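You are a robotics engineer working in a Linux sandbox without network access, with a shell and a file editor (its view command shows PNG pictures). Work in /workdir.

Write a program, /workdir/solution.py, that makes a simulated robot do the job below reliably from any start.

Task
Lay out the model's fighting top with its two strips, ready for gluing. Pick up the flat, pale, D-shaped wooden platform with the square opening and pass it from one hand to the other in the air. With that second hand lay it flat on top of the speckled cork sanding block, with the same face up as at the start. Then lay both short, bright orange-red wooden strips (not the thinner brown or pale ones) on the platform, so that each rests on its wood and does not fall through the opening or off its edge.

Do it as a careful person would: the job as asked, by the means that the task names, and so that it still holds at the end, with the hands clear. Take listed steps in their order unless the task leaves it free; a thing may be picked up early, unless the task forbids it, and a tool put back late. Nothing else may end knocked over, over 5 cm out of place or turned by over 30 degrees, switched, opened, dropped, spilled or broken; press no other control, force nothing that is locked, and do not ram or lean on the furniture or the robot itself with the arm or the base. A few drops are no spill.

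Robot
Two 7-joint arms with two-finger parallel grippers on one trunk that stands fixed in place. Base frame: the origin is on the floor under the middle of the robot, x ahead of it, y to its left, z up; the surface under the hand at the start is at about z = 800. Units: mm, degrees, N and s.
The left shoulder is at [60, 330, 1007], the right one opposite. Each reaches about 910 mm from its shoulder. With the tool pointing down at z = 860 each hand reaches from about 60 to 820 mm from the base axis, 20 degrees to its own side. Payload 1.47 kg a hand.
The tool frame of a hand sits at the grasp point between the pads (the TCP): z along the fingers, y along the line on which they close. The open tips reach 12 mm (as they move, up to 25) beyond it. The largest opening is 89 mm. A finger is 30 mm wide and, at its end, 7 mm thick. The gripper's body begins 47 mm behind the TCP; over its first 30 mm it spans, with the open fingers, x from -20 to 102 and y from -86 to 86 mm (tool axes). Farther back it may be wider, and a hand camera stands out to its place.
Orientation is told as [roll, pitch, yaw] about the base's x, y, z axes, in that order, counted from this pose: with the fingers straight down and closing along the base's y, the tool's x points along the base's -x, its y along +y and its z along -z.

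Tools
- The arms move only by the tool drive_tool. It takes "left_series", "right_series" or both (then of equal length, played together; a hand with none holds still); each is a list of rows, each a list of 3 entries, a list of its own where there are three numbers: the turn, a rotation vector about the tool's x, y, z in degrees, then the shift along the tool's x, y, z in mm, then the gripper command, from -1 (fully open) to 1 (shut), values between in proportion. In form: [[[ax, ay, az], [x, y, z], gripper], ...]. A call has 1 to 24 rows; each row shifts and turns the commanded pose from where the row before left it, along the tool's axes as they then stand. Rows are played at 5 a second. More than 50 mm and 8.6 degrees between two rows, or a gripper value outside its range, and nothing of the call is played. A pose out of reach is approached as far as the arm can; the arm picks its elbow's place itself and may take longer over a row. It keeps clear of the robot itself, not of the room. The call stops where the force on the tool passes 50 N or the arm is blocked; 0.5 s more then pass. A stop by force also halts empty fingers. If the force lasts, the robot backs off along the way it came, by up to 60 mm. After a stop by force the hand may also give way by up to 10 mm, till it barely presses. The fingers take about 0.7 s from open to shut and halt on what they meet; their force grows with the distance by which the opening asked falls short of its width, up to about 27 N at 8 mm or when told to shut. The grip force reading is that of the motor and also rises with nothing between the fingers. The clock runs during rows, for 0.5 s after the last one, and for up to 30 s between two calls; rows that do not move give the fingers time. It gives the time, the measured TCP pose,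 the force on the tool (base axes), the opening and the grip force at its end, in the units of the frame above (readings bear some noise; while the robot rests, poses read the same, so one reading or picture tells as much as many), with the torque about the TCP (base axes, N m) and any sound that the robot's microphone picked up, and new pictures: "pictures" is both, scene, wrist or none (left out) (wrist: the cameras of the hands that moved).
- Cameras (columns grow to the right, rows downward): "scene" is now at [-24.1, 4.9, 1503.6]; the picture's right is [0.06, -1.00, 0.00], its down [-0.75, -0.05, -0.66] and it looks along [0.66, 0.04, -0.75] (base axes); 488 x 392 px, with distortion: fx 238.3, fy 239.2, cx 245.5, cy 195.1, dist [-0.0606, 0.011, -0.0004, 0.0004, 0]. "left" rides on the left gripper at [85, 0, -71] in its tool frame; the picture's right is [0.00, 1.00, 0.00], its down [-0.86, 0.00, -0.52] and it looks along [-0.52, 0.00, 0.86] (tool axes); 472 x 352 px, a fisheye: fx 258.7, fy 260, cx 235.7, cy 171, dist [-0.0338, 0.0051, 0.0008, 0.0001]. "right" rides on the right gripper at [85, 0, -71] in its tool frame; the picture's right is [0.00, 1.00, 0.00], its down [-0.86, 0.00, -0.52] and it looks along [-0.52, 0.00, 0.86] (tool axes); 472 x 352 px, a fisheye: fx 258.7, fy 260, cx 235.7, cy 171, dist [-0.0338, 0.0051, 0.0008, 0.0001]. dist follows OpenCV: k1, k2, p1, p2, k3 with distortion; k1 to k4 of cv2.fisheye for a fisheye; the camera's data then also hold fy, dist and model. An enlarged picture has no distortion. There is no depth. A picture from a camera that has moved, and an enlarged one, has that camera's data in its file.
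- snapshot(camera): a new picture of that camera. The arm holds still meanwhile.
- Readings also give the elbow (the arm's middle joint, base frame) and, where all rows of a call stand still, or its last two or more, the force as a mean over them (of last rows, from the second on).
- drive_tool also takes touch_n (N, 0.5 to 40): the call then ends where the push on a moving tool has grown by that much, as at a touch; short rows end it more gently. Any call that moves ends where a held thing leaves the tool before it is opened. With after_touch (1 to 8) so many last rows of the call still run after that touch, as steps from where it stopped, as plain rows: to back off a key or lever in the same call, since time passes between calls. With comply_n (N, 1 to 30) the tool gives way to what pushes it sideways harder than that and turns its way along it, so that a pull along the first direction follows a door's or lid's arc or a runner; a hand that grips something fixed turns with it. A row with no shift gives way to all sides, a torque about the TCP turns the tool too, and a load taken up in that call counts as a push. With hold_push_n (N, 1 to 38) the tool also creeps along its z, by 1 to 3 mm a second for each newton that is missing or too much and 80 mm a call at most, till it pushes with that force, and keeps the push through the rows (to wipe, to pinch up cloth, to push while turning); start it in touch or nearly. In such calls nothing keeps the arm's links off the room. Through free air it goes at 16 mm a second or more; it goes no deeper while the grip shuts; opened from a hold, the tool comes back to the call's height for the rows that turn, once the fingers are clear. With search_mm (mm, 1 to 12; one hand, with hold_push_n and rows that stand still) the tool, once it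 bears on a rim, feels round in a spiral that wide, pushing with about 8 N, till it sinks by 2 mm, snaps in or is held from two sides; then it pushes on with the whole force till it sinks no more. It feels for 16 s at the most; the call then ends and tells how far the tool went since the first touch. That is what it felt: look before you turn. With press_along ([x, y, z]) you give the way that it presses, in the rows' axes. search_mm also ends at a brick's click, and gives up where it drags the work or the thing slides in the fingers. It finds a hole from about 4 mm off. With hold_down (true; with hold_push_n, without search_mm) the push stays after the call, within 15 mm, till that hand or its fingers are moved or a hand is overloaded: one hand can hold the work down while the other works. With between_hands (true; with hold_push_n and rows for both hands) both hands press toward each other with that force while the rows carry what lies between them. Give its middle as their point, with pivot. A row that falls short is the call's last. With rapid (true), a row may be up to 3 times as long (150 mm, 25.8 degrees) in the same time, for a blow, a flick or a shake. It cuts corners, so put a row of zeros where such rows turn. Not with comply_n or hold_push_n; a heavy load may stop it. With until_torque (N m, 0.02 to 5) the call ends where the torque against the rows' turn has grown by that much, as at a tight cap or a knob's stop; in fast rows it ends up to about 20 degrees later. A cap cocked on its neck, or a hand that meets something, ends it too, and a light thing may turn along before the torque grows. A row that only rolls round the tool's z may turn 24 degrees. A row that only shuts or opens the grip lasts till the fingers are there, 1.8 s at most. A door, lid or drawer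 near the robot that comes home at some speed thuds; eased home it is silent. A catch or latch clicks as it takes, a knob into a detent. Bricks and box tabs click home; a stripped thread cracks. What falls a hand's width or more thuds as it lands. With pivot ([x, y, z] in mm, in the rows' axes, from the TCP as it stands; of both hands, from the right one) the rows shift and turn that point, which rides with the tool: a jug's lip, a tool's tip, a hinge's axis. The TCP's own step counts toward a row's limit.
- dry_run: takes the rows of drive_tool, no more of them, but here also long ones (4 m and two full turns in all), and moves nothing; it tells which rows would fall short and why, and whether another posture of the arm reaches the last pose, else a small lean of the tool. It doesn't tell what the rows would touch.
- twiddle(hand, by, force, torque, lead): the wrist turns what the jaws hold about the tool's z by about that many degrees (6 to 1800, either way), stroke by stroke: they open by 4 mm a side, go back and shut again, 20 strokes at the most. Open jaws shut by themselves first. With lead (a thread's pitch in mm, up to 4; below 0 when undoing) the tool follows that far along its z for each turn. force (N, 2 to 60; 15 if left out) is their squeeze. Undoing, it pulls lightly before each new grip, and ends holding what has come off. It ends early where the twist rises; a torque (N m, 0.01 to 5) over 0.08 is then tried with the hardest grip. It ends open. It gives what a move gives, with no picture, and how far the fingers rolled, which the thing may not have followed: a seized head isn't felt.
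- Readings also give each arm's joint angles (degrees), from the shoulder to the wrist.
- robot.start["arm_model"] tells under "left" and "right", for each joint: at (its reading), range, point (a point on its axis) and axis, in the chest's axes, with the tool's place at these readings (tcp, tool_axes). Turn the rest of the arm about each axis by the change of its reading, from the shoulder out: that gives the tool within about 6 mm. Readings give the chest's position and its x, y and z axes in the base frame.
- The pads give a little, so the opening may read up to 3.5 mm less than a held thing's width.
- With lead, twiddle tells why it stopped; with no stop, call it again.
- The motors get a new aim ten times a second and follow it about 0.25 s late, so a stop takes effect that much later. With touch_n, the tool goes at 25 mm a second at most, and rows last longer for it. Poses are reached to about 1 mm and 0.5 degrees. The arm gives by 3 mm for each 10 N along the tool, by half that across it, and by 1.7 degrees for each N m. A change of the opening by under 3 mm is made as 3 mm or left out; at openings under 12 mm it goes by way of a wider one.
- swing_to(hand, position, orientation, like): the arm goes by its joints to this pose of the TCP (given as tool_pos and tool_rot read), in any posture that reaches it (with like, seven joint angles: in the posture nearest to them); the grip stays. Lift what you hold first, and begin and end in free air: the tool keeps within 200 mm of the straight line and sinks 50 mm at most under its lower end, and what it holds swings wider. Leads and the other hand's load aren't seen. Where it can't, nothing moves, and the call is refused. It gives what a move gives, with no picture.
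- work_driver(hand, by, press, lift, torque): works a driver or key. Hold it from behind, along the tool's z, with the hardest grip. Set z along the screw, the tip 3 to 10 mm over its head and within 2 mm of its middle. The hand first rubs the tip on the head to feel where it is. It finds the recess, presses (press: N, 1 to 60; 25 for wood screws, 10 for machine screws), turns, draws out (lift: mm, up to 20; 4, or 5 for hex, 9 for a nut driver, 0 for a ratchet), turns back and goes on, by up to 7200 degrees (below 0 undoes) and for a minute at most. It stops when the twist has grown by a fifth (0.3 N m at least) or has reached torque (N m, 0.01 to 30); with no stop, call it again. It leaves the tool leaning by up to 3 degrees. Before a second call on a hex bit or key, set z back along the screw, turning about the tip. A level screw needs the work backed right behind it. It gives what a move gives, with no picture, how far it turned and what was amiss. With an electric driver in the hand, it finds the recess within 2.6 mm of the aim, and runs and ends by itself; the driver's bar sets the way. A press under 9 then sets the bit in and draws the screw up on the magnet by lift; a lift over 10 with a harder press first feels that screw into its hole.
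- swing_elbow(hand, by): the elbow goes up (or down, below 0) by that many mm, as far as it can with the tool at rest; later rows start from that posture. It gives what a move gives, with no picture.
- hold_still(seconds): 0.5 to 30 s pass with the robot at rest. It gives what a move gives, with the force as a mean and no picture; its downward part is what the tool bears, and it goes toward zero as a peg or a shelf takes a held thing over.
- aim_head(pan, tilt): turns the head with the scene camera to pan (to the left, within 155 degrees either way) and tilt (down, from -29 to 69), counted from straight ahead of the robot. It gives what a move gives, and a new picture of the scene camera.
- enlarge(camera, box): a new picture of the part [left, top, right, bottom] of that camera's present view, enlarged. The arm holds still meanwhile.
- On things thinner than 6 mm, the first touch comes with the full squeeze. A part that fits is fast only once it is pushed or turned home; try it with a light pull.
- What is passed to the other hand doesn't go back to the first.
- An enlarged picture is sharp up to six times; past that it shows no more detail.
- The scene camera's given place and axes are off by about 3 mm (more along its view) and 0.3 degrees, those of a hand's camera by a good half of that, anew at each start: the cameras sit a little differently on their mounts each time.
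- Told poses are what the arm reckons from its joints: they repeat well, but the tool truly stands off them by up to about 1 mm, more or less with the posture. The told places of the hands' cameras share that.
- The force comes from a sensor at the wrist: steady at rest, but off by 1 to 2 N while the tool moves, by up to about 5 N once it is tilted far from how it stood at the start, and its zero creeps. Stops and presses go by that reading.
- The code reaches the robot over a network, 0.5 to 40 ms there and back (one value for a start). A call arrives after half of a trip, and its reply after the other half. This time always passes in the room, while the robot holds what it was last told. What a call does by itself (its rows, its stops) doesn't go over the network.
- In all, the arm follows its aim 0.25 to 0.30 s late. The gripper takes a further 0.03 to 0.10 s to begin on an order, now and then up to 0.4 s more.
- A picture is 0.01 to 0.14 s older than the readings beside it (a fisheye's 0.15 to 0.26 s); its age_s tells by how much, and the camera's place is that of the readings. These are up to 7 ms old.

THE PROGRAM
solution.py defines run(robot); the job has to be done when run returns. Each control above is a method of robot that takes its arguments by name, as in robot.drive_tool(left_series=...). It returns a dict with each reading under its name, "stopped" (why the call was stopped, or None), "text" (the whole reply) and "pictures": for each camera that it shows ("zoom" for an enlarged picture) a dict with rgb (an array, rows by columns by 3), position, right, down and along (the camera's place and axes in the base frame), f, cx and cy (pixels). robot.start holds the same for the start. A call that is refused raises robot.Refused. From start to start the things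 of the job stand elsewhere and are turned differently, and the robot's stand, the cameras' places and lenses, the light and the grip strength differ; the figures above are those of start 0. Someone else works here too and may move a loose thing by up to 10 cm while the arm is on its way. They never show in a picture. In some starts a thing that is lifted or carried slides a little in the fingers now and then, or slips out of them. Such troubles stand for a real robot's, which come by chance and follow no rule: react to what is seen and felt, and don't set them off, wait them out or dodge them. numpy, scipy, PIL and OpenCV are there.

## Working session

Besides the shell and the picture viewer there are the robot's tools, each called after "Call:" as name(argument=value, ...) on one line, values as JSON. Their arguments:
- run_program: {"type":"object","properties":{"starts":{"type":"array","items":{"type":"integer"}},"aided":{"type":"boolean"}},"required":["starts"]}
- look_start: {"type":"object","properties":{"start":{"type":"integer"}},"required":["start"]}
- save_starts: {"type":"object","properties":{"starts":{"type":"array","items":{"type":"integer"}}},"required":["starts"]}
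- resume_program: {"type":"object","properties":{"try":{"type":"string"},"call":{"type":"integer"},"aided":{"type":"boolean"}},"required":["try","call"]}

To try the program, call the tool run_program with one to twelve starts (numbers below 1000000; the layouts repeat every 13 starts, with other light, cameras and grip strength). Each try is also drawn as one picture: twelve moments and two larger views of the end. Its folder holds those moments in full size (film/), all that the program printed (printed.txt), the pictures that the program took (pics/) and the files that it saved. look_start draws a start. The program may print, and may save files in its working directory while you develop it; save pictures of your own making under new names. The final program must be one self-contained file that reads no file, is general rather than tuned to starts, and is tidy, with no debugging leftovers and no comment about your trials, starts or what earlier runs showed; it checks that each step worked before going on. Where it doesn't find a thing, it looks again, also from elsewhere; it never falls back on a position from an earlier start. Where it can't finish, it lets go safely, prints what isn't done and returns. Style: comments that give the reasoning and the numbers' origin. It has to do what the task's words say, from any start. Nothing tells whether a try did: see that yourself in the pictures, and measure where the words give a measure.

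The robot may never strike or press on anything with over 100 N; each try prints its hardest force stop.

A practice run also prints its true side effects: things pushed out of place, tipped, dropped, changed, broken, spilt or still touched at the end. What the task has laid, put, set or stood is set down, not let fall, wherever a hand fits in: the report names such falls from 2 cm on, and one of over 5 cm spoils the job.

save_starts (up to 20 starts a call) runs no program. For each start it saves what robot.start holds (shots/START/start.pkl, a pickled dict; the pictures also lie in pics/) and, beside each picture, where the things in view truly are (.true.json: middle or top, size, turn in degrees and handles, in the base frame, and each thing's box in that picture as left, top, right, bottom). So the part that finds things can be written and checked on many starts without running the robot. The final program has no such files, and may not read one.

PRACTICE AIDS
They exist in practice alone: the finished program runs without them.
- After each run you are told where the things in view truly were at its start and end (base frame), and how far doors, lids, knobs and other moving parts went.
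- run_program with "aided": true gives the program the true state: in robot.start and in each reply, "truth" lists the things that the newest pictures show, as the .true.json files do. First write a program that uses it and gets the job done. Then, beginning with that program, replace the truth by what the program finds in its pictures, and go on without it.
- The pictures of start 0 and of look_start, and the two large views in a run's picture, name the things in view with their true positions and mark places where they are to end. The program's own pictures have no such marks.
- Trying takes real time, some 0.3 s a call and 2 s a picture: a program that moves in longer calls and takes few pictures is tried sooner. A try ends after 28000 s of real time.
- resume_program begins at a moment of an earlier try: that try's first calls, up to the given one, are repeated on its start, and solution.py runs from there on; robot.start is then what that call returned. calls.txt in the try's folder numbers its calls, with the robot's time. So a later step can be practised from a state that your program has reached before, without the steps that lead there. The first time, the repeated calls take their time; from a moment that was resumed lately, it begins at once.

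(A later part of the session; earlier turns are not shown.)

```bash
cd /workdir; mkdir -p dev; cat > dev/mont.py <<'E'
import cv2, numpy as np, sys
def mont(ims, cols):
    h=max(i.shape[0] for i in ims); w=max(i.shape[1] for i in ims)
    rows=(len(ims)+cols-1)//cols
    out=np.zeros((rows*h,cols*w,3),np.uint8)
    for k,i in enumerate(ims):
        out[(k//cols)*h:(k//cols)*h+i.shape[0],(k%cols)*w:(k%cols)*w+i.shape[1]]=i
    return out
if __name__=='__main__':
    cv2.imwrite(sys.argv[1],mont([cv2.imread(f) for f in sys.argv[3:]],int(sys.argv[2])))
E
python3 dev/mont.py dev/m1.png 4 shots/{0,1,2,3,4,5,6,7,8,9,11,12}/pics/000_scene.png
python3 -c "
import pickle
for s in range(13):
    d=pickle.load(open(f'shots/{s}/start.pkl','rb'))
    print(s,[d[k] for k in ['left_tool_pos','left_tool_rot','right_tool_pos','right_tool_rot','head pan, tilt','chest position']], d['pictures']['scene']['position'])
    print('    ',d['left_joint angles'],d['right_joint angles'])
"
```

```text
0 [[380.4, 263.9, 1080.6], [0.0, 0.1, 0.0], [385.1, -70.4, 1105.5], [0.1, -0.1, -0.1], [3.6, 48.9], [0.1, -0.0, 1007.1]] [ -24.1    4.9 1503.6]
     [66.8, -40.7, -37.5, 124.3, -23.3, 90.1, -143.3] [38.5, -11.7, 0.1, 106.7, 0.0, 84.9, -141.4]
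1 [[435.3, 158.1, 1031.9], [0.0, -0.1, 0.0], [446.0, -124.0, 1044.8], [0.0, 0.0, 0.0], [-1.7, 52.1], [0.1, 0.0, 1007.0]] [ -27.    -2.2 1499.4]
     [67.1, -16.6, -37.5, 119.6, -10.5, 73.9, -146.3] [43.8, -8.4, -14.6, 113.0, -2.2, 75.1, -150.0]
2 [[427.8, 175.9, 1040.1], [0.0, 0.0, -0.1], [372.3, -120.8, 1086.7], [0.0, 0.0, 0.0], [-4.3, 49.0], [0.0, 0.1, 1006.9]] [ -24.3   -5.8 1503.5]
     [70.3, -21.3, -40.4, 120.6, -14.1, 76.4, -144.8] [60.6, -21.5, -21.5, 116.9, -7.8, 83.3, -138.6]
3 [[402.2, 228.9, 1096.9], [0.0, 0.0, 0.0], [427.1, -177.8, 1071.8], [0.0, 0.1, -0.2], [-14.5, 59.7], [0.1, -0.2, 1007.0]] [ -37.2  -16.8 1489.9]
     [36.0, -24.3, -15.1, 118.2, -6.2, 85.3, -157.4] [83.2, -26.4, -48.3, 115.2, -19.5, 83.6, -139.4]
4 [[418.1, 196.9, 1032.9], [0.1, -0.1, 0.0], [452.2, -97.7, 1027.8], [0.0, 0.0, 0.0], [2.5, 51.7], [0.0, -0.0, 1006.9]] [ -26.8    3.3 1499.8]
     [74.0, -27.8, -43.8, 124.3, -19.4, 77.3, -141.9] [26.3, -4.4, 4.2, 111.8, 0.3, 72.7, -149.6]
5 [[446.1, 672.8, 985.9], [-0.1, 0.0, 0.2], [414.5, -204.8, 1032.8], [0.0, 0.0, 0.1], [2.9, 55.6], [-0.1, -0.0, 1006.8]] [ -30.6    3.6 1494.9]
     [-27.4, 8.5, -15.3, 103.8, 2.5, 68.0, 136.7] [79.6, -32.7, -47.7, 124.9, -23.9, 79.4, -138.6]
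6 [[357.7, 159.2, 1111.8], [0.0, 0.0, 0.0], [425.6, -182.4, 1052.5], [0.0, -0.1, -0.1], [3.7, 38.6], [0.1, 0.1, 1006.9]] [ -16.2    5.5 1518.4]
     [61.0, -28.2, -22.7, 117.3, -10.5, 89.0, -139.1] [83.0, -28.0, -49.0, 119.0, -21.1, 80.8, -138.8]
7 [[413.3, 207.8, 1071.8], [0.0, 0.0, -0.1], [425.6, -179.4, 1015.0], [0.0, 0.1, 0.1], [-1.6, 51.3], [0.1, 0.0, 1007.2]] [ -26.3   -2.1 1500.4]
     [37.5, -21.3, -15.1, 120.0, -5.5, 80.6, -155.7] [82.0, -26.6, -50.2, 124.4, -20.9, 74.5, -139.3]
8 [[420.0, 194.6, 1089.0], [0.0, 0.0, 0.0], [441.1, -138.0, 1008.9], [0.1, 0.0, 0.1], [2.5, 39.7], [-0.1, 0.1, 1007.1]] [ -16.9    3.7 1516.7]
     [38.0, -18.8, -14.3, 115.2, -4.6, 83.0, -155.1] [60.5, -11.4, -31.3, 120.4, -6.2, 69.4, -148.2]
9 [[185.3, 710.2, 1014.7], [0.0, 0.0, 0.0], [389.8, 34.6, 1076.6], [0.0, 0.0, 0.1], [56.0, 51.8], [0.0, -0.1, 1006.9]] [ -59.9   62.3 1499.7]
     [-71.4, -14.8, -0.2, 124.5, -0.1, 70.4, 108.4] [44.0, 2.5, 3.9, 96.0, -0.2, 81.5, -132.1]
10 [[350.5, 174.7, 1101.3], [0.0, 0.0, 0.0], [377.9, -104.7, 1077.9], [0.1, -0.1, -0.1], [11.7, 40.1], [0.2, 0.0, 1007.0]] [ -18.9   17.1 1516.1]
     [62.4, -32.1, -24.3, 121.1, -12.6, 88.6, -138.2] [47.2, -17.6, -10.0, 116.4, -3.0, 80.9, -141.7]
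11 [[383.0, 259.9, 1092.6], [-0.1, -0.2, -0.1], [439.6, -144.9, 1057.1], [0.1, 0.0, 0.0], [12.3, 48.0], [0.1, -0.1, 1007.1]] [ -25.    16.7 1504.9]
     [34.0, -30.0, -15.9, 123.0, -7.9, 85.9, -159.4] [83.4, -18.4, -49.4, 113.6, -14.1, 78.9, -141.8]
12 [[375.7, 518.8, 1101.0], [0.0, 0.1, 0.0], [456.9, 72.5, 1035.4], [0.1, 0.0, 0.1], [52.2, 42.7], [-0.0, 0.1, 1007.1]] [ -51.1   65.6 1512.3]
     [-61.0, -23.2, 23.5, 115.5, 9.0, 86.1, 140.2] [41.9, 17.5, 4.3, 83.4, -1.3, 79.1, -133.8]
```

View /workdir/dev/m1.png

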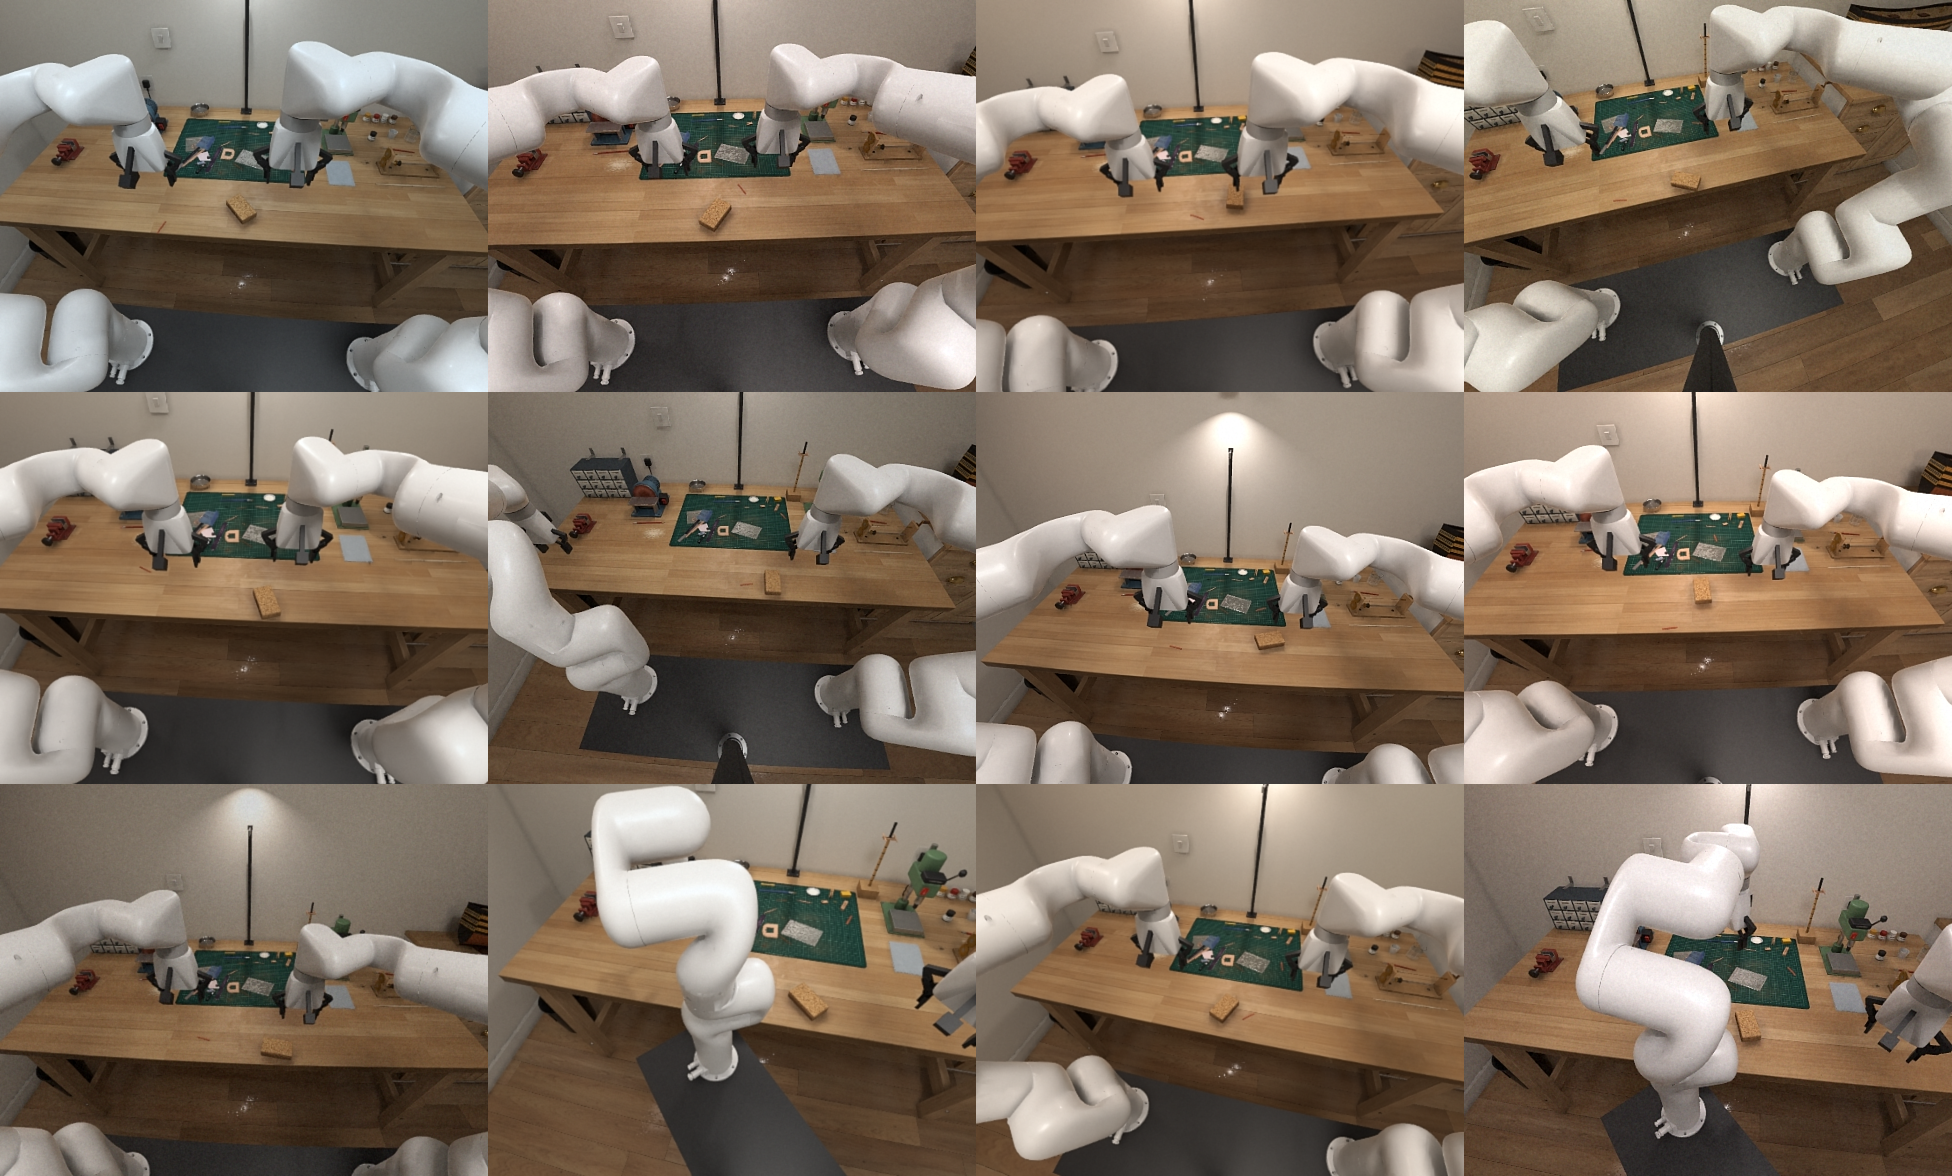

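```bash
cd /workdir; cat > solution.py <<'E'
import numpy as np, cv2
from scipy.spatial.transform import Rotation as Rot
R0=np.diag([-1.,1,-1])
def run(robot):
    s=robot.start
    print(s.get('truth'))
    r=robot.swing_to(hand='left',position=[300,550,1100],orientation=[0,0,0]); print(r['text'])
    r=robot.swing_to(hand='right',position=[300,-550,1100],orientation=[0,0,0]); print(r['text'])
    r=robot.aim_head(pan=0,tilt=48); print(r['text'])
    r=robot.enlarge(camera='scene',box=[160,90,320,218]); print(r['text']); print({k:(v if k!='rgb' else v.shape) for k,v in r['pictures']['zoom'].items()})
    r=robot.enlarge(camera='scene',box=[180,120,260,184])
    r=robot.enlarge(camera='scene',box=[160,160,320,288])
    r=robot.swing_to(hand='left',position=[731,97,900],orientation=[0,0,0]); print(r['text'])
    r=robot.snapshot(camera='left'); print(r['text'])
    r=robot.enlarge(camera='left',box=[136,80,336,230]); print({k:(v if k!='rgb' else v.shape) for k,v in r['pictures']['zoom'].items()})
    r=robot.enlarge(camera='scene',box=[160,60,320,188])
    r=robot.swing_to(hand='left',position=[400,250,1100],orientation=[0,0,0]); print(r['text'])
    r=robot.swing_to(hand='right',position=[782,-160,900],orientation=[0,0,0]); print(r['text'])
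    r=robot.snapshot(camera='right')
    r=robot.enlarge(camera='right',box=[136,80,336,230])
    r=robot.swing_to(hand='right',position=[500,-30,930],orientation=[0,0,0]); print(r['text'])
    r=robot.snapshot(camera='right')
    r=robot.enlarge(camera='right',box=[136,80,336,230])
    r=robot.drive_tool(right_series=[[[0,0,0],[0,0,0],1]],pictures='both'); print(r['text'])
    print(robot.dry_run(right_series=[[[0,0,0],[-500,0,0],1]]))
E
```

```text
(no output)
```

Call:
run_program(starts=[1], aided=true)

```text
start 1: the program crashed; ended at 21 s after 12 calls; force stops 0; side effects: none; picture: runs/002_start1/film.png
truly, at the start (base frame, mm): fighting top middle [731.0, 97.0, 805.0], turned -86.0 degrees; sanding block middle [432.0, 45.0, 815.0], turned 147.0 degrees; notched trestletree middle [782.0, -160.0, 805.0], turned 97.0 degrees; notched trestletree middle [550.0, -52.0, 802.0], turned -150.0 degrees; pin vice middle [671.0, 191.0, 810.0], turned -22.0 degrees; glue tube middle [698.0, 206.0, 807.0], turned -141.0 degrees; walnut batten middle [691.0, 37.0, 804.0], turned -129.0 degrees; marker cap middle [705.0, 276.0, 807.0], turned 156.0 degrees; nail file middle [732.0, 149.0, 805.0], turned -12.0 degrees; steel rule middle [711.0, 270.0, 803.0], turned 151.0 degrees; black bottle cap middle [739.0, 175.0, 807.0], turned -90.0 degrees; paper scrap middle [745.0, 198.0, 804.0], its own corners [[720.0, 210.0, 803.0], [724.0, 163.0, 803.0], [784.0, 188.0, 804.0], [765.0, 219.0, 806.0]], 100% lying open; empty zip bag middle [746.0, -20.0, 804.0], its own corners [[724.0, 56.0, 804.0], [679.0, -71.0, 804.0], [766.0, -102.0, 804.0], [811.0, 24.0, 804.0]], 100% lying open; lime strip middle [756.0, 232.0, 804.0], turned 151.0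 degrees; flat marker middle [757.0, 253.0, 807.0], turned 156.0 degrees; narrow lime strip middle [774.0, 215.0, 804.0], turned 151.0 degrees
truly, at the end (base frame, mm): fighting top middle [731.0, 97.0, 805.0], turned -86.0 degrees; sanding block middle [432.0, 45.0, 815.0], turned 147.0 degrees; notched trestletree middle [782.0, -160.0, 805.0], turned 97.0 degrees; notched trestletree middle [550.0, -52.0, 802.0], turned -150.0 degrees; pin vice middle [671.0, 191.0, 810.0], turned -22.0 degrees; glue tube cap middle [686.0, 221.0, 810.0], turned -141.0 degrees; glue tube middle [698.0, 206.0, 807.0], turned -141.0 degrees; marker cap middle [705.0, 276.0, 807.0], turned 156.0 degrees; wood chip middle [686.0, 127.0, 804.0], turned -159.0 degrees; steel rule middle [711.0, 270.0, 803.0], turned 151.0 degrees; wood chip middle [702.0, 132.0, 804.0], turned -57.0 degrees
rray([-0.7444,  0.0011, -0.6677]), 'along': array([ 0.6677, -0.001 , -0.7444]), 'f': 724.1, 'cx': 261.0, 'cy': 321.0, 'age_s': 0.031, 'rgb': (392, 488, 3)}
t: 18.0
left_tool_pos: [730.5, 97.5, 899.8]
left_tool_rot: [-0.2, 0.0, -0.1]
left_contact_force: [-0.3, 0.3, 0.0]
left_wrist_torque: [-0.04, -0.04, -0.01]
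left_width: 88.8
left_gripper_force: 0.1
left_joint angles: [-157.1, -69.7, 157.4, 19.9, 21.3, 91.7, -164.8]
left_elbow: [337.0, 234.9, 1063.0]
right_tool_pos: [300.2, -550.1, 1100.3]
right_tool_rot: [0.0, -0.1, 0.2]
right_contact_force: [-0.2, 0.2, -0.1]
right_wrist_torque: [-0.03, -0.02, 0.01]
right_width: 88.8
right_gripper_force: 0.0
right_joint angles: [-121.7, -54.7, 44.3, 119.0, 35.9, 103.3, 97.1]
right_elbow: [205.0, -163.9, 1206.9]
chest position: [0.1, 0.0, 1007.0]
chest axes: [[1.0, 0.0, 0.0], [0.0, 1.0, 0.0], [0.0, 0.0, 1.0]]
head pan, tilt: [-0.1, 48.1]
taken
{'position': array([644.9,  98.4, 969.7]), 'right': array([ 0.002 ,  1.    , -0.0044]), 'down': array([8.561e-01, 6.000e-04, 5.168e-01]), 'along': array([ 0.5168, -0.0047, -0.8561]), 'f': 548.2, 'cx': 234.9, 'cy': 275.5, 'age_s': 0.189, 'rgb': (472, 472, 3)}
t: 21.2
left_tool_pos: [400.0, 250.3, 1100.0]
left_tool_rot: [0.0, 0.1, 0.0]
left_contact_force: [-0.1, 0.2, 0.3]
left_wrist_torque: [-0.02, -0.01, 0.0]
left_width: 88.8
left_gripper_force: 0.1
left_joint angles: [-85.1, 51.7, 131.8, 115.7, -36.5, 101.8, -128.4]
left_elbow: [117.0, 534.0, 1215.9]
right_tool_pos: [300.2, -550.1, 1100.3]
right_tool_rot: [0.0, -0.1, 0.2]
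right_contact_force: [-0.1, 0.0, -0.1]
right_wrist_torque: [0.01, -0.01, 0.0]
right_width: 88.8
right_gripper_force: 0.0
right_joint angles: [-121.6, -54.7, 44.3, 119.0, 35.9, 103.3, 97.1]
right_elbow: [205.0, -163.9, 1206.9]
chest position: [0.1, 0.0, 1007.0]
chest axes: [[1.0, 0.0, 0.0], [0.0, 1.0, 0.0], [0.0, 0.0, 1.0]]
head pan, tilt: [-0.1, 48.1]
Traceback (most recent call last):
  File "solution.py", line 18, in run
    r=robot.swing_to(hand='right',position=[782,-160,900],orientation=[0,0,0]); print(r['text'])
Refused: it found no way there; nothing moved
```

```bash
cd /workdir; ls -R runs/002_start1 | head -70; cat runs/002_start1/calls.txt; grep -E "joint|elbow" runs/002_start1/printed.txt; python3 dev/mont.py dev/m1.png 3 runs/002_start1/pics/0{0[1-9],1}*.png
```

```text
runs/002_start1:
calls.txt
film
film.png
pics
printed.txt
solution.py

runs/002_start1/film:
00_0s.png
01_0s.png
02_6s.png
03_6s.png
04_11s.png
05_11s.png
06_12s.png
07_12s.png
08_18s.png
09_18s.png
10_21s.png
11_21s.png

runs/002_start1/pics:
000_left.json
000_left.png
000_right.json
000_right.png
000_scene.json
000_scene.png
005_scene.json
005_scene.png
006_zoom.json
006_zoom.png
007_zoom.json
007_zoom.png
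008_zoom.json
008_zoom.png
011_left.json
011_left.png
012_zoom.json
012_zoom.png
013_zoom.json
013_zoom.png
1 5.5 s swing_to
2 11.1 s swing_to
3 12.1 s aim_head
4 12.2 s enlarge
5 12.2 s enlarge
6 12.2 s enlarge
7 18.0 s swing_to
8 18.1 s snapshot
9 18.1 s enlarge
10 18.1 s enlarge
11 21.2 s swing_to
left_joint angles: [-121.7, -54.8, 44.3, 119.0, 35.8, 103.4, 97.2]
left_elbow: [205.9, 163.9, 1207.1]
right_joint angles: [43.8, -8.4, -14.6, 113.0, -2.2, 75.1, -150.0]
right_elbow: [74.1, -334.1, 1303.9]
left_joint angles: [-121.6, -54.8, 44.3, 119.0, 35.8, 103.3, 97.1]
left_elbow: [204.9, 163.9, 1207.1]
right_joint angles: [-121.7, -54.7, 44.3, 119.1, 35.9, 103.3, 97.1]
right_elbow: [206.1, -164.0, 1207.0]
left_joint angles: [-121.6, -54.8, 44.3, 119.0, 35.8, 103.3, 97.1]
left_elbow: [204.9, 163.9, 1207.1]
right_joint angles: [-121.7, -54.7, 44.3, 119.0, 35.9, 103.3, 97.0]
right_elbow: [205.0, -163.9, 1206.9]
left_joint angles: [-157.1, -69.7, 157.4, 19.9, 21.3, 91.7, -164.8]
left_elbow: [337.0, 234.9, 1063.0]
right_joint angles: [-121.7, -54.7, 44.3, 119.0, 35.9, 103.3, 97.1]
right_elbow: [205.0, -163.9, 1206.9]
left_joint angles: [-85.1, 51.7, 131.8, 115.7, -36.5, 101.8, -128.4]
left_elbow: [117.0, 534.0, 1215.9]
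right_joint angles: [-121.6, -54.7, 44.3, 119.0, 35.9, 103.3, 97.1]
right_elbow: [205.0, -163.9, 1206.9]
```

View /workdir/dev/m1.png

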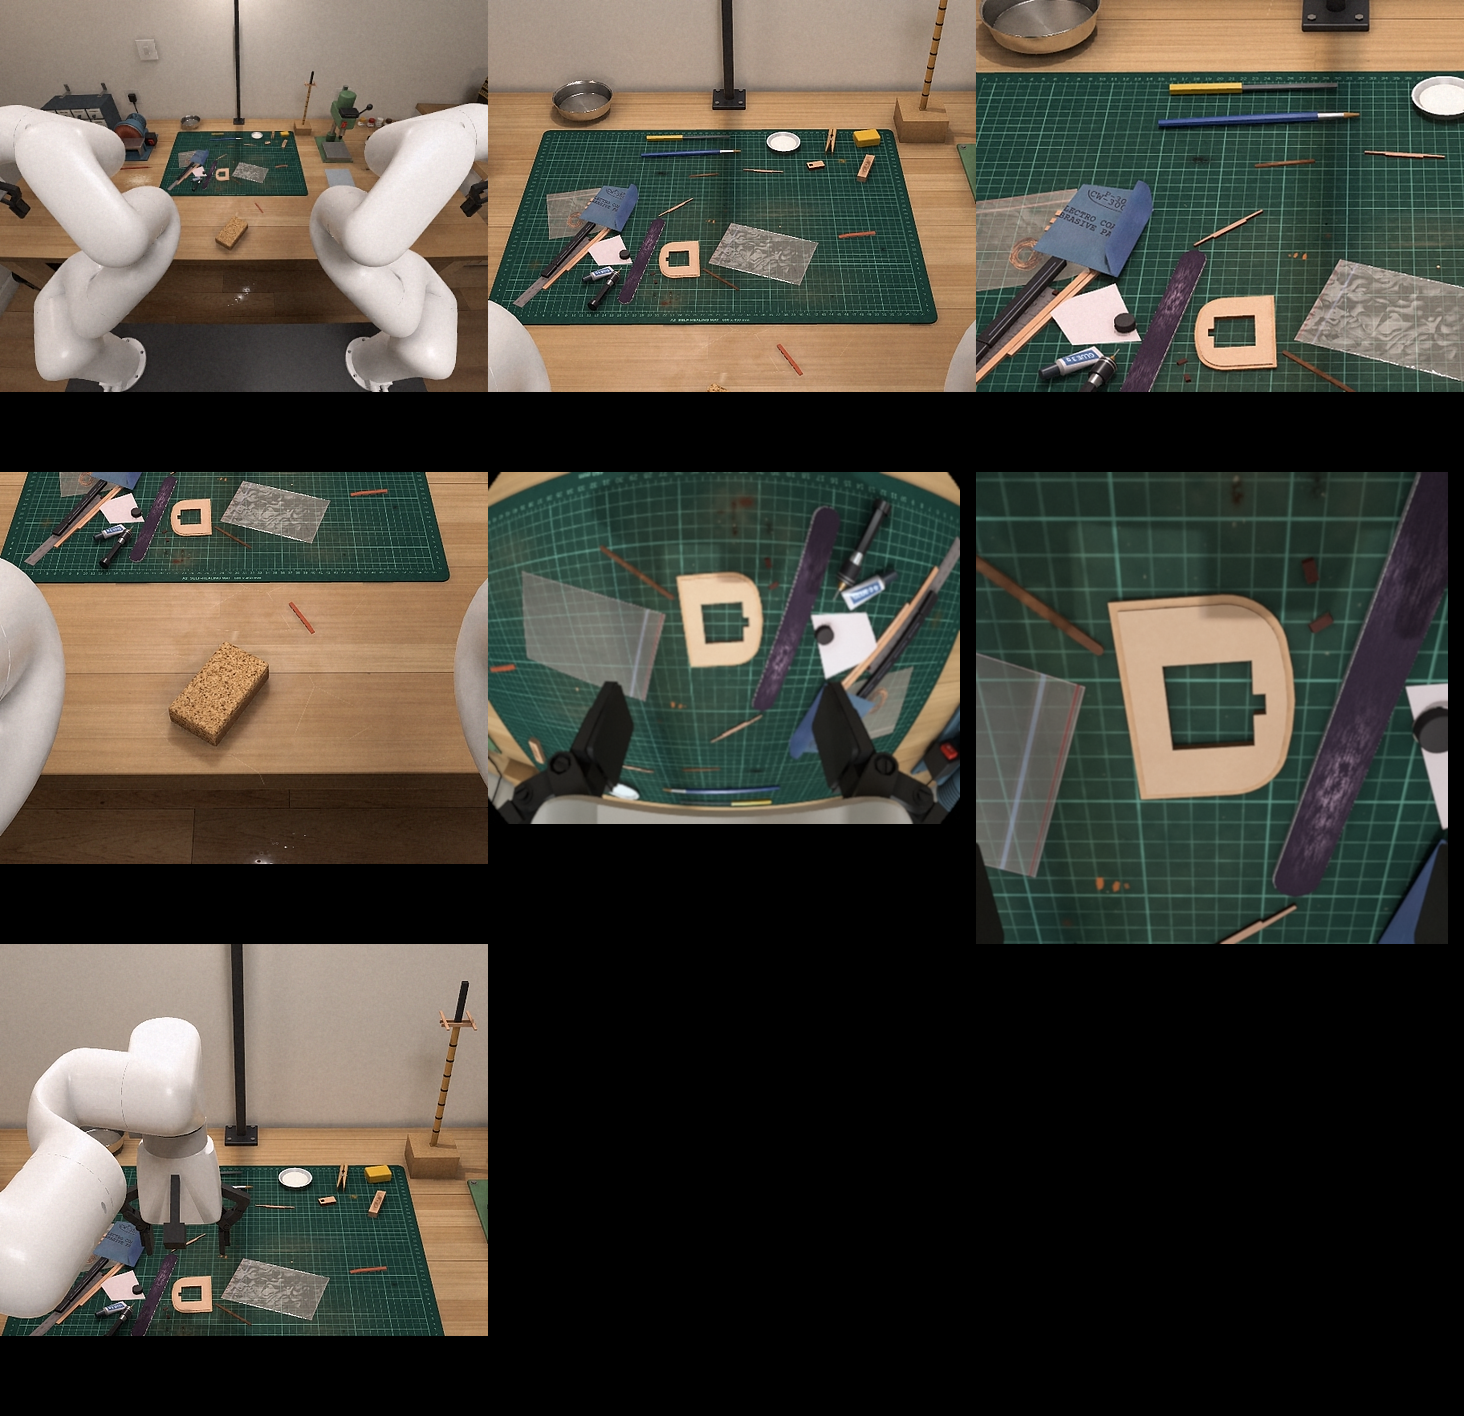

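View /workdir/runs/002_start1/film.png

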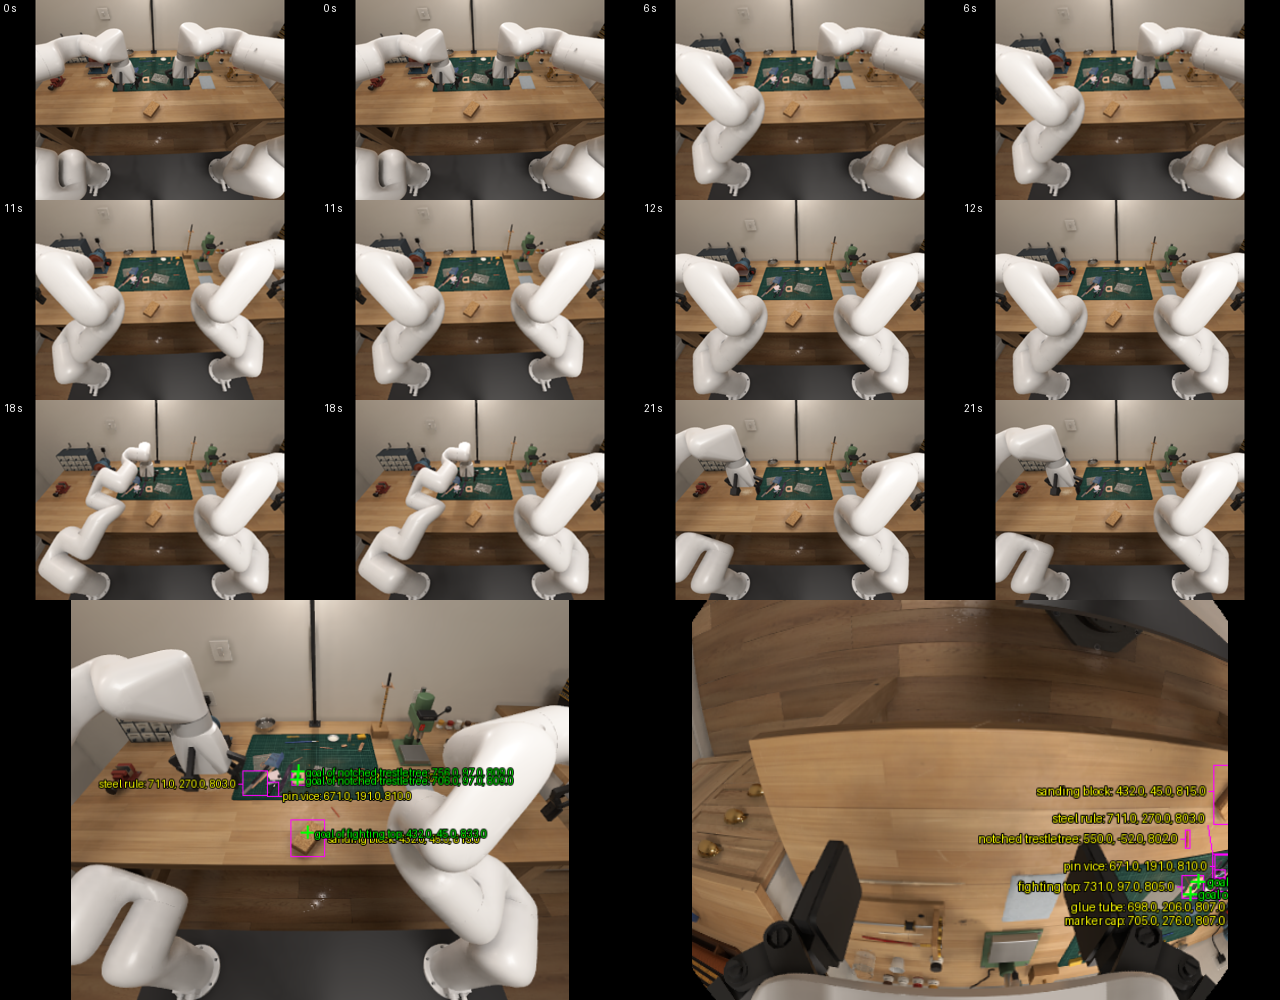

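```bash
cd /workdir; cat > dev/kin.py <<'E'
import numpy as np, pickle
from scipy.spatial.transform import Rotation as Rot
R0=np.diag([-1.,1,-1])
def rot_of(rpy): return Rot.from_euler('xyz',rpy,degrees=True).as_matrix()@R0
def rpy_of(R): return Rot.from_matrix(R@R0.T).as_euler('xyz',degrees=True)
def axang(a,t):
    x,y,z=a; c,s=np.cos(t),np.sin(t); k=1-c
    return np.array([[c+x*x*k,x*y*k-z*s,x*z*k+y*s],[x*y*k+z*s,c+y*y*k,y*z*k-x*s],[x*z*k-y*s,y*z*k+x*s,c+z*z*k]])
class Arm:
    def __init__(s,start,hand):
        m=start['arm_model'][hand]; C=np.array(start['chest axes']).T; c=np.array(start['chest position'])
        s.at=np.array(m['at']); s.rng=np.array(m['range'])
        s.pt=np.array(m['point'])@C.T+c; s.ax=np.array(m['axis'])@C.T; s.ax/=np.linalg.norm(s.ax,axis=1)[:,None]
        s.tcp=C@np.array(m['tcp'])+c; s.R=C@np.array(m['tool_axes']).T
    def fk(s,q):
        R=np.eye(3); t=np.zeros(3); P=[];A=[]
        for p,a,d in zip(s.pt,s.ax,np.radians(np.asarray(q)-s.at)):
            P.append(R@p+t);A.append(R@a)
            r=axang(a,d); t=t+R@(p-r@p); R=R@r
        return R@s.tcp+t,R@s.R,np.array(P),np.array(A)
if __name__=='__main__':
    np.set_printoptions(precision=2,suppress=True)
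    for k in (0,9):
        st=pickle.load(open(f'shots/{k}/start.pkl','rb'))
        for h in ('left','right'):
            a=Arm(st,h)
            p,R,P,A=a.fk(np.zeros(7)); print(h,p,'\n',R,'\n',np.c_[P,A])
    a=Arm(st,'left')
    print(a.fk([-157.1, -69.7, 157.4, 19.9, 21.3, 91.7, -164.8])[:2],a.fk([-85.1, 51.7, 131.8, 115.7, -36.5, 101.8, -128.4])[:2])
E
python3 dev/kin.py; sed -n 1,200p /dev/null
```

```text
left [ -40.93  330.08 1889.45] 
 [[-1. -0. -0.]
 [ 0. -1.  0.]
 [-0.  0.  1.]] 
 [[  60.17  329.99 1007.1     0.      0.     -1.  ]
 [  60.17  329.99 1007.1     0.      1.      0.  ]
 [  60.21  329.95 1300.11   -0.     -0.     -1.  ]
 [ 112.71  330.   1300.16    0.      1.     -0.  ]
 [  35.2   330.01 1642.64    0.     -0.     -1.  ]
 [  35.2   330.01 1642.64    0.      1.     -0.  ]
 [ -40.87  330.06 1739.65    0.     -0.     -1.  ]]
right [ -40.94 -330.01 1889.45] 
 [[-1. -0.  0.]
 [ 0. -1. -0.]
 [ 0. -0.  1.]] 
 [[  60.03 -330.01 1007.1     0.      0.      1.  ]
 [  60.03 -330.01 1007.1     0.      1.      0.  ]
 [  60.09 -330.02 1300.12    0.      0.      1.  ]
 [ 112.5  -330.02 1300.16    0.      1.      0.  ]
 [  35.09 -329.98 1642.7     0.      0.      1.  ]
 [  35.09 -329.98 1642.7     0.      1.      0.  ]
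 [ -40.94 -330.   1739.65    0.     -0.      1.  ]]
left [ -41.32  329.89 1889.21] 
 [[-1.  0. -0.]
 [-0. -1. -0.]
 [-0. -0.  1.]] 
 [[  59.87  329.92 1006.9     0.      0.     -1.  ]
 [  59.87  329.92 1006.9    -0.      1.      0.  ]
 [  59.89  329.9  1299.87    0.     -0.     -1.  ]
 [ 112.32  329.99 1299.94   -0.      1.      0.  ]
 [  34.78  329.86 1642.43    0.      0.     -1.  ]
 [  34.78  329.86 1642.43   -0.      1.      0.  ]
 [ -41.29  329.88 1739.41    0.      0.     -1.  ]]
right [ -40.89 -330.04 1889.2 ] 
 [[-1.  0. -0.]
 [-0. -1.  0.]
 [-0.  0.  1.]] 
 [[  60.13 -330.08 1006.9     0.      0.      1.  ]
 [  60.13 -330.08 1006.9    -0.      1.      0.  ]
 [  60.09 -330.07 1299.89   -0.      0.      1.  ]
 [ 112.61 -330.02 1299.91   -0.      1.     -0.  ]
 [  35.11 -330.1  1642.41   -0.      0.      1.  ]
 [  35.11 -330.1  1642.41   -0.      1.     -0.  ]
 [ -40.88 -330.08 1739.4    -0.      0.      1.  ]]
(array([730.48,  97.24, 899.56]), array([[-1.,  0.,  0.],
       [ 0.,  1., -0.],
       [-0., -0., -1.]])) (array([ 399.84,  250.43, 1099.23]), array([[-1.,  0., -0.],
       [ 0.,  1., -0.],
       [ 0., -0., -1.]]))
```

```bash
cd /workdir; cat > dev/lib0.py <<'E'
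import numpy as np, cv2, math
from scipy.spatial.transform import Rotation as Rot
R0=np.diag([-1.,1,-1])
def rot_of(rpy): return Rot.from_euler('xyz',rpy,degrees=True).as_matrix()@R0
def rpy_of(R): return Rot.from_matrix(R@R0.T).as_euler('xyz',degrees=True)
def rv(v): return Rot.from_rotvec(v,degrees=True).as_matrix()
def tool(yaw,tilt):
    "camera side (+x) toward azimuth yaw; fingers lean toward it by tilt"
    return rv([0,0,yaw+180])@R0@rv([0,tilt,0])
def grip_of(w): return float(np.clip(1-2*w/89,-1,1))
class B:
    def __init__(s,robot):
        s.r=robot; s.s=dict(robot.start); s.g={'left':-1,'right':-1}
    def call(s,n,**k):
        r=getattr(s.r,n)(**k); s.s.update(r); return r
    def pose(s,h): return np.array(s.s[h+'_tool_pos']),rot_of(s.s[h+'_tool_rot'])
    def rows(s,h,p,R,step=40,ang=7.5):
        p0,Ra=s.pose(h); p=np.array(p,float)
        w=Rot.from_matrix(Ra.T@R).as_rotvec(degrees=True)
        n=max(1,math.ceil(np.linalg.norm(p-p0)/step),math.ceil(np.linalg.norm(w)/ang))
        return [[list(w/n),list((Ra@rv(w*i/n)).T@(p-p0)/n),s.g[h]] for i in range(n)]
    def go(s,h,p,R=None,step=40,**k):
        if R is None: R=s.pose(h)[1]
        for _ in range(6):
            rows=s.rows(h,p,R,step)
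            r=s.call('drive_tool',**{h+'_series':rows[:24]},**k)
            if len(rows)<=24 or r['stopped']: break
        print('go',h,np.round(p,1),'->',r[h+'_tool_pos'],r[h+'_tool_rot'],r[h+'_joint angles'],r[h+'_contact_force'],r['stopped'])
        return r
    def grip(s,h,w):
        s.g[h]=grip_of(w); r=s.call('drive_tool',**{h+'_series':[[[0,0,0],[0,0,0],s.g[h]]]})
        print('grip',h,w,r[h+'_width'],r[h+'_gripper_force'],r[h+'_contact_force'],r[h+'_tool_pos'],r['stopped']); return r
    def zoom(s,cam,p,half):
        c=s.call('snapshot',camera=cam)['pictures'][cam]
        d=np.array(p)-c['position']; x=np.array([d@c['right'],d@c['down']])/(d@c['along'])
        u,v=x*c['f']+[c['cx'],c['cy']]
        return s.call('enlarge',camera=cam,box=[int(u-half),int(v-half),int(u+half),int(v+half)])
E
cat dev/lib0.py > solution.py; cat >> solution.py <<'E'
def run(robot):
    b=B(robot)
    b.go('left',[350,450,1050])
    b.go('right',[380,-100,1100],tool(100,0))
    b.go('right',[380,0,1150],tool(90,0))
    b.call('aim_head',pan=0,tilt=40)
    b.grip('right',57)
    R=rv([0,-40,0])@tool(90,0)
    b.go('right',[330,0,1200],R)
    b.zoom('scene',[330,0,1200],40)
    b.zoom('scene',[300,0,1260],90)
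    b.go('right',[380,-50,1150],tool(20,0))
    R=rv([0,-40,0])@tool(0,0)
    b.go('right',[330,0,1200],R)
    b.zoom('scene',[330,0,1200],40)
    b.zoom('scene',[300,0,1260],90)
    b.go('right',[500,-250,950],tool(0,0))
    for w in (57,10):
      b.grip('right',w)
      for t in (0,10,20,30,45,60,-20):
        b.go('right',[560,-250,860],tool(10,t))
        b.go('right',[560,-250,836])
        r=b.go('right',[560,-250,805],step=1.5,touch_n=2)
        print('TOUCH',w,t,r['right_tool_pos'],r['right_tool_rot'],r['right_contact_force'],r['right_width'],r['t'])
        b.go('right',[560,-250,860])
    print(r['text'])
    print(robot.dry_run(right_series=[[[0,0,0],[500,0,0],1]]))
    print(robot.dry_run(right_series=[[[0,0,0],[50,0,0],1]]))
E
```

```text
(no output)
```

Call:
run_program(starts=[1])

```text
start 1: the program ran to its end; ended at 93 s after 77 calls; force stops 0; side effects: none; picture: runs/003_start1/film.png
truly, at the start (base frame, mm): fighting top middle [731.0, 97.0, 805.0], turned -86.0 degrees; sanding block middle [432.0, 45.0, 815.0], turned 147.0 degrees; notched trestletree middle [782.0, -160.0, 805.0], turned 97.0 degrees; notched trestletree middle [550.0, -52.0, 802.0], turned -150.0 degrees; pin vice middle [671.0, 191.0, 810.0], turned -22.0 degrees; glue tube middle [698.0, 206.0, 807.0], turned -141.0 degrees; walnut batten middle [691.0, 37.0, 804.0], turned -129.0 degrees; marker cap middle [705.0, 276.0, 807.0], turned 156.0 degrees; nail file middle [732.0, 149.0, 805.0], turned -12.0 degrees; steel rule middle [711.0, 270.0, 803.0], turned 151.0 degrees; black bottle cap middle [739.0, 175.0, 807.0], turned -90.0 degrees; paper scrap middle [745.0, 198.0, 804.0], its own corners [[720.0, 210.0, 803.0], [724.0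, 163.0, 803.0], [784.0, 188.0, 804.0], [765.0, 219.0, 806.0]], 100% lying open; empty zip bag middle [746.0, -20.0, 804.0], its own corners [[724.0, 56.0, 804.0], [679.0, -71.0, 804.0], [766.0, -102.0, 804.0], [811.0, 24.0, 804.0]], 100% lying open; lime strip middle [756.0, 232.0, 804.0], turned 151.0 degrees; flat marker middle [757.0, 253.0, 807.0], turned 156.0 degrees; narrow lime strip middle [774.0, 215.0, 804.0], turned 151.0 degrees
truly, at the end (base frame, mm): fighting top middle [731.0, 97.0, 805.0], turned -86.0 degrees; sanding block middle [432.0, 45.0, 815.0], turned 147.0 degrees; notched trestletree middle [550.0, -52.0, 802.0], turned -150.0 degrees; cotton rag middle [690.0, -398.0, 801.0], its own corners [[614.0, -344.0, 801.0], [615.0, -346.0, 803.0], [765.0, -348.0, 802.0], [764.0, -347.0, 801.0]], 52% lying open; empty zip bag middle [746.0, -20.0, 804.0], its own corners [[724.0, 56.0, 804.0], [679.0, -71.0, 804.0], [766.0, -102.0, 804.0], [811.0, 24.0, 804.0]], 100% lying open; walnut batten middle [691.0, 37.0, 804.0], turned -129.0 degrees; drill switch middle [837.0, -403.0, 977.0], turned to -12.0 degrees (shut -12.0, open 12.0); drill chuck middle [870.0, -420.0, 899.0], turned to 0.0 degrees (shut 0.0, open 360.0); drill quill middle [870.0, -420.0, 951.0], slid to -0.0 (shut 0.0, open 30.0); lime cheek blank middle [941.0, -190.0, 808.0], turned -20.0 degrees; drill feed lever middle [860.0, -468.0, 1021.0], turned to -0.0 degrees (shut 0.0, open 60.0); cutting mat middle [835.0, 50.0, 801.0], turned -90.0 degrees; mast cap blank middle [950.0, -110.0, 806.0], turned -75.0 degrees; serving bobbin middle [730.0, -650.0, 840.0], slid to 0.0 (shut 0.0, open 130.0); nail file middle [732.0, 149.0, 805.0], turned -12.0 degrees; spare crosstree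 middle [938.0, -25.0, 804.0], turned -96.0 degrees
truly, parts that move: drill switch turns from -12 (shut) to 12 (open) degrees: -12 at the start, -12 to -12 on the way, -12 at the end; drill quill slides from 0 (shut) to 30 (open) mm: -0 at the start, -0 to -0 on the way, -0 at the end; drill chuck turns from 0 (shut) to 360 (open) degrees: 0 at the start, 0 to 0 on the way, 0 at the end; drill feed lever turns from 0 (shut) to 60 (open) degrees: -0 at the start, -0 to -0 on the way, -0 at the end; serving bobbin slides from 0 (shut) to 130 (open) mm: 0 at the start, 0 to 0 on the way, 0 at the end
s was asked; the commanded pose now lies on the row's line, as far along as the tool got
TOUCH 10 60 [560.4, -250.0, 825.7] [0.5, 60.0, -169.7] [0.3, -0.9, -0.1] 10.0 86.2
go right [ 560 -250  860] -> [559.2, -250.3, 860.0] [0.5, 60.0, -169.7] [-12.1, 24.5, 22.4, 154.7, 4.2, -57.7, -11.0] [0.4, -1.0, 0.0] None
go right [ 560 -250  860] -> [560.6, -249.4, 860.9] [0.0, -19.8, -170.2] [20.7, 29.9, -14.1, 93.2, 6.2, 77.6, -5.0] [-0.3, 0.3, -0.1] None
go right [ 560 -250  836] -> [559.9, -250.4, 835.3] [0.0, -19.9, -170.2] [20.4, 31.6, -13.8, 94.9, 6.6, 74.3, -5.3] [-0.2, 0.2, 0.1] None
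go right [ 560 -250  805] -> [560.0, -250.6, 828.8] [0.0, -19.8, -170.2] [20.3, 32.2, -13.6, 95.2, 6.7, 73.4, -5.4] [-0.4, 0.1, 0.3] stopped in row 7 (right hand): the force on the tool changed by as much as was asked; the commanded pose now lies on the row's line, as far along as the tool got
TOUCH 10 -20 [560.0, -250.6, 828.8] [0.0, -19.8, -170.2] [-0.4, 0.1, 0.3] 10.0 92.3
go right [ 560 -250  860] -> [559.2, -250.2, 860.2] [0.0, -19.7, -170.2] [20.4, 29.5, -13.8, 93.8, 6.0, 77.3, -4.9] [-0.6, 0.0, -0.2] None
t: 92.3
left_tool_pos: [349.4, 450.0, 1050.6]
left_tool_rot: [0.0, -0.1, 0.0]
left_contact_force: [0.0, 0.2, 0.1]
left_wrist_torque: [-0.03, 0.0, 0.0]
left_width: 88.8
left_gripper_force: 0.1
left_joint angles: [46.1, -53.8, -43.6, 130.2, -34.0, 93.7, -165.9]
left_elbow: [-62.1, 509.1, 1211.0]
right_tool_pos: [560.0, -250.6, 828.8]
right_tool_rot: [0.0, -19.8, -170.2]
right_contact_force: [-0.4, 0.1, 0.3]
right_wrist_torque: [-0.04, -0.04, 0.02]
right_width: 10.0
right_gripper_force: 0.2
right_joint angles: [20.3, 32.2, -13.6, 95.2, 6.7, 73.4, -5.4]
right_elbow: [250.7, -271.9, 1227.9]
right joints allow a turn about the tool's z of: [210.0, -180.0]
chest position: [0.1, 0.0, 1007.0]
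chest axes: [[1.0, 0.0, 0.0], [0.0, 1.0, 0.0], [0.0, 0.0, 1.0]]
head pan, tilt: [0.0, 40.0]
stopped in row 7 (right hand): the force on the tool changed by as much as was asked; the commanded pose now lies on the row's line, as far along as the tool got
{'stopped': None, 'text': 'right hand would fall short: row 1 (row 1: the arm is stretched; short by 365.0 mm and 0.0 degrees; no clear posture reaches the last pose from here)', 'right hand would fall short': 'row 1 (row 1: the arm is stretched; short by 365.0 mm and 0.0 degrees; no clear posture reaches the last pose from here)', 'pictures': {}}
{'stopped': None, 'text': 'every row is in reach', 'every row is in reach': '', 'pictures': {}}
```

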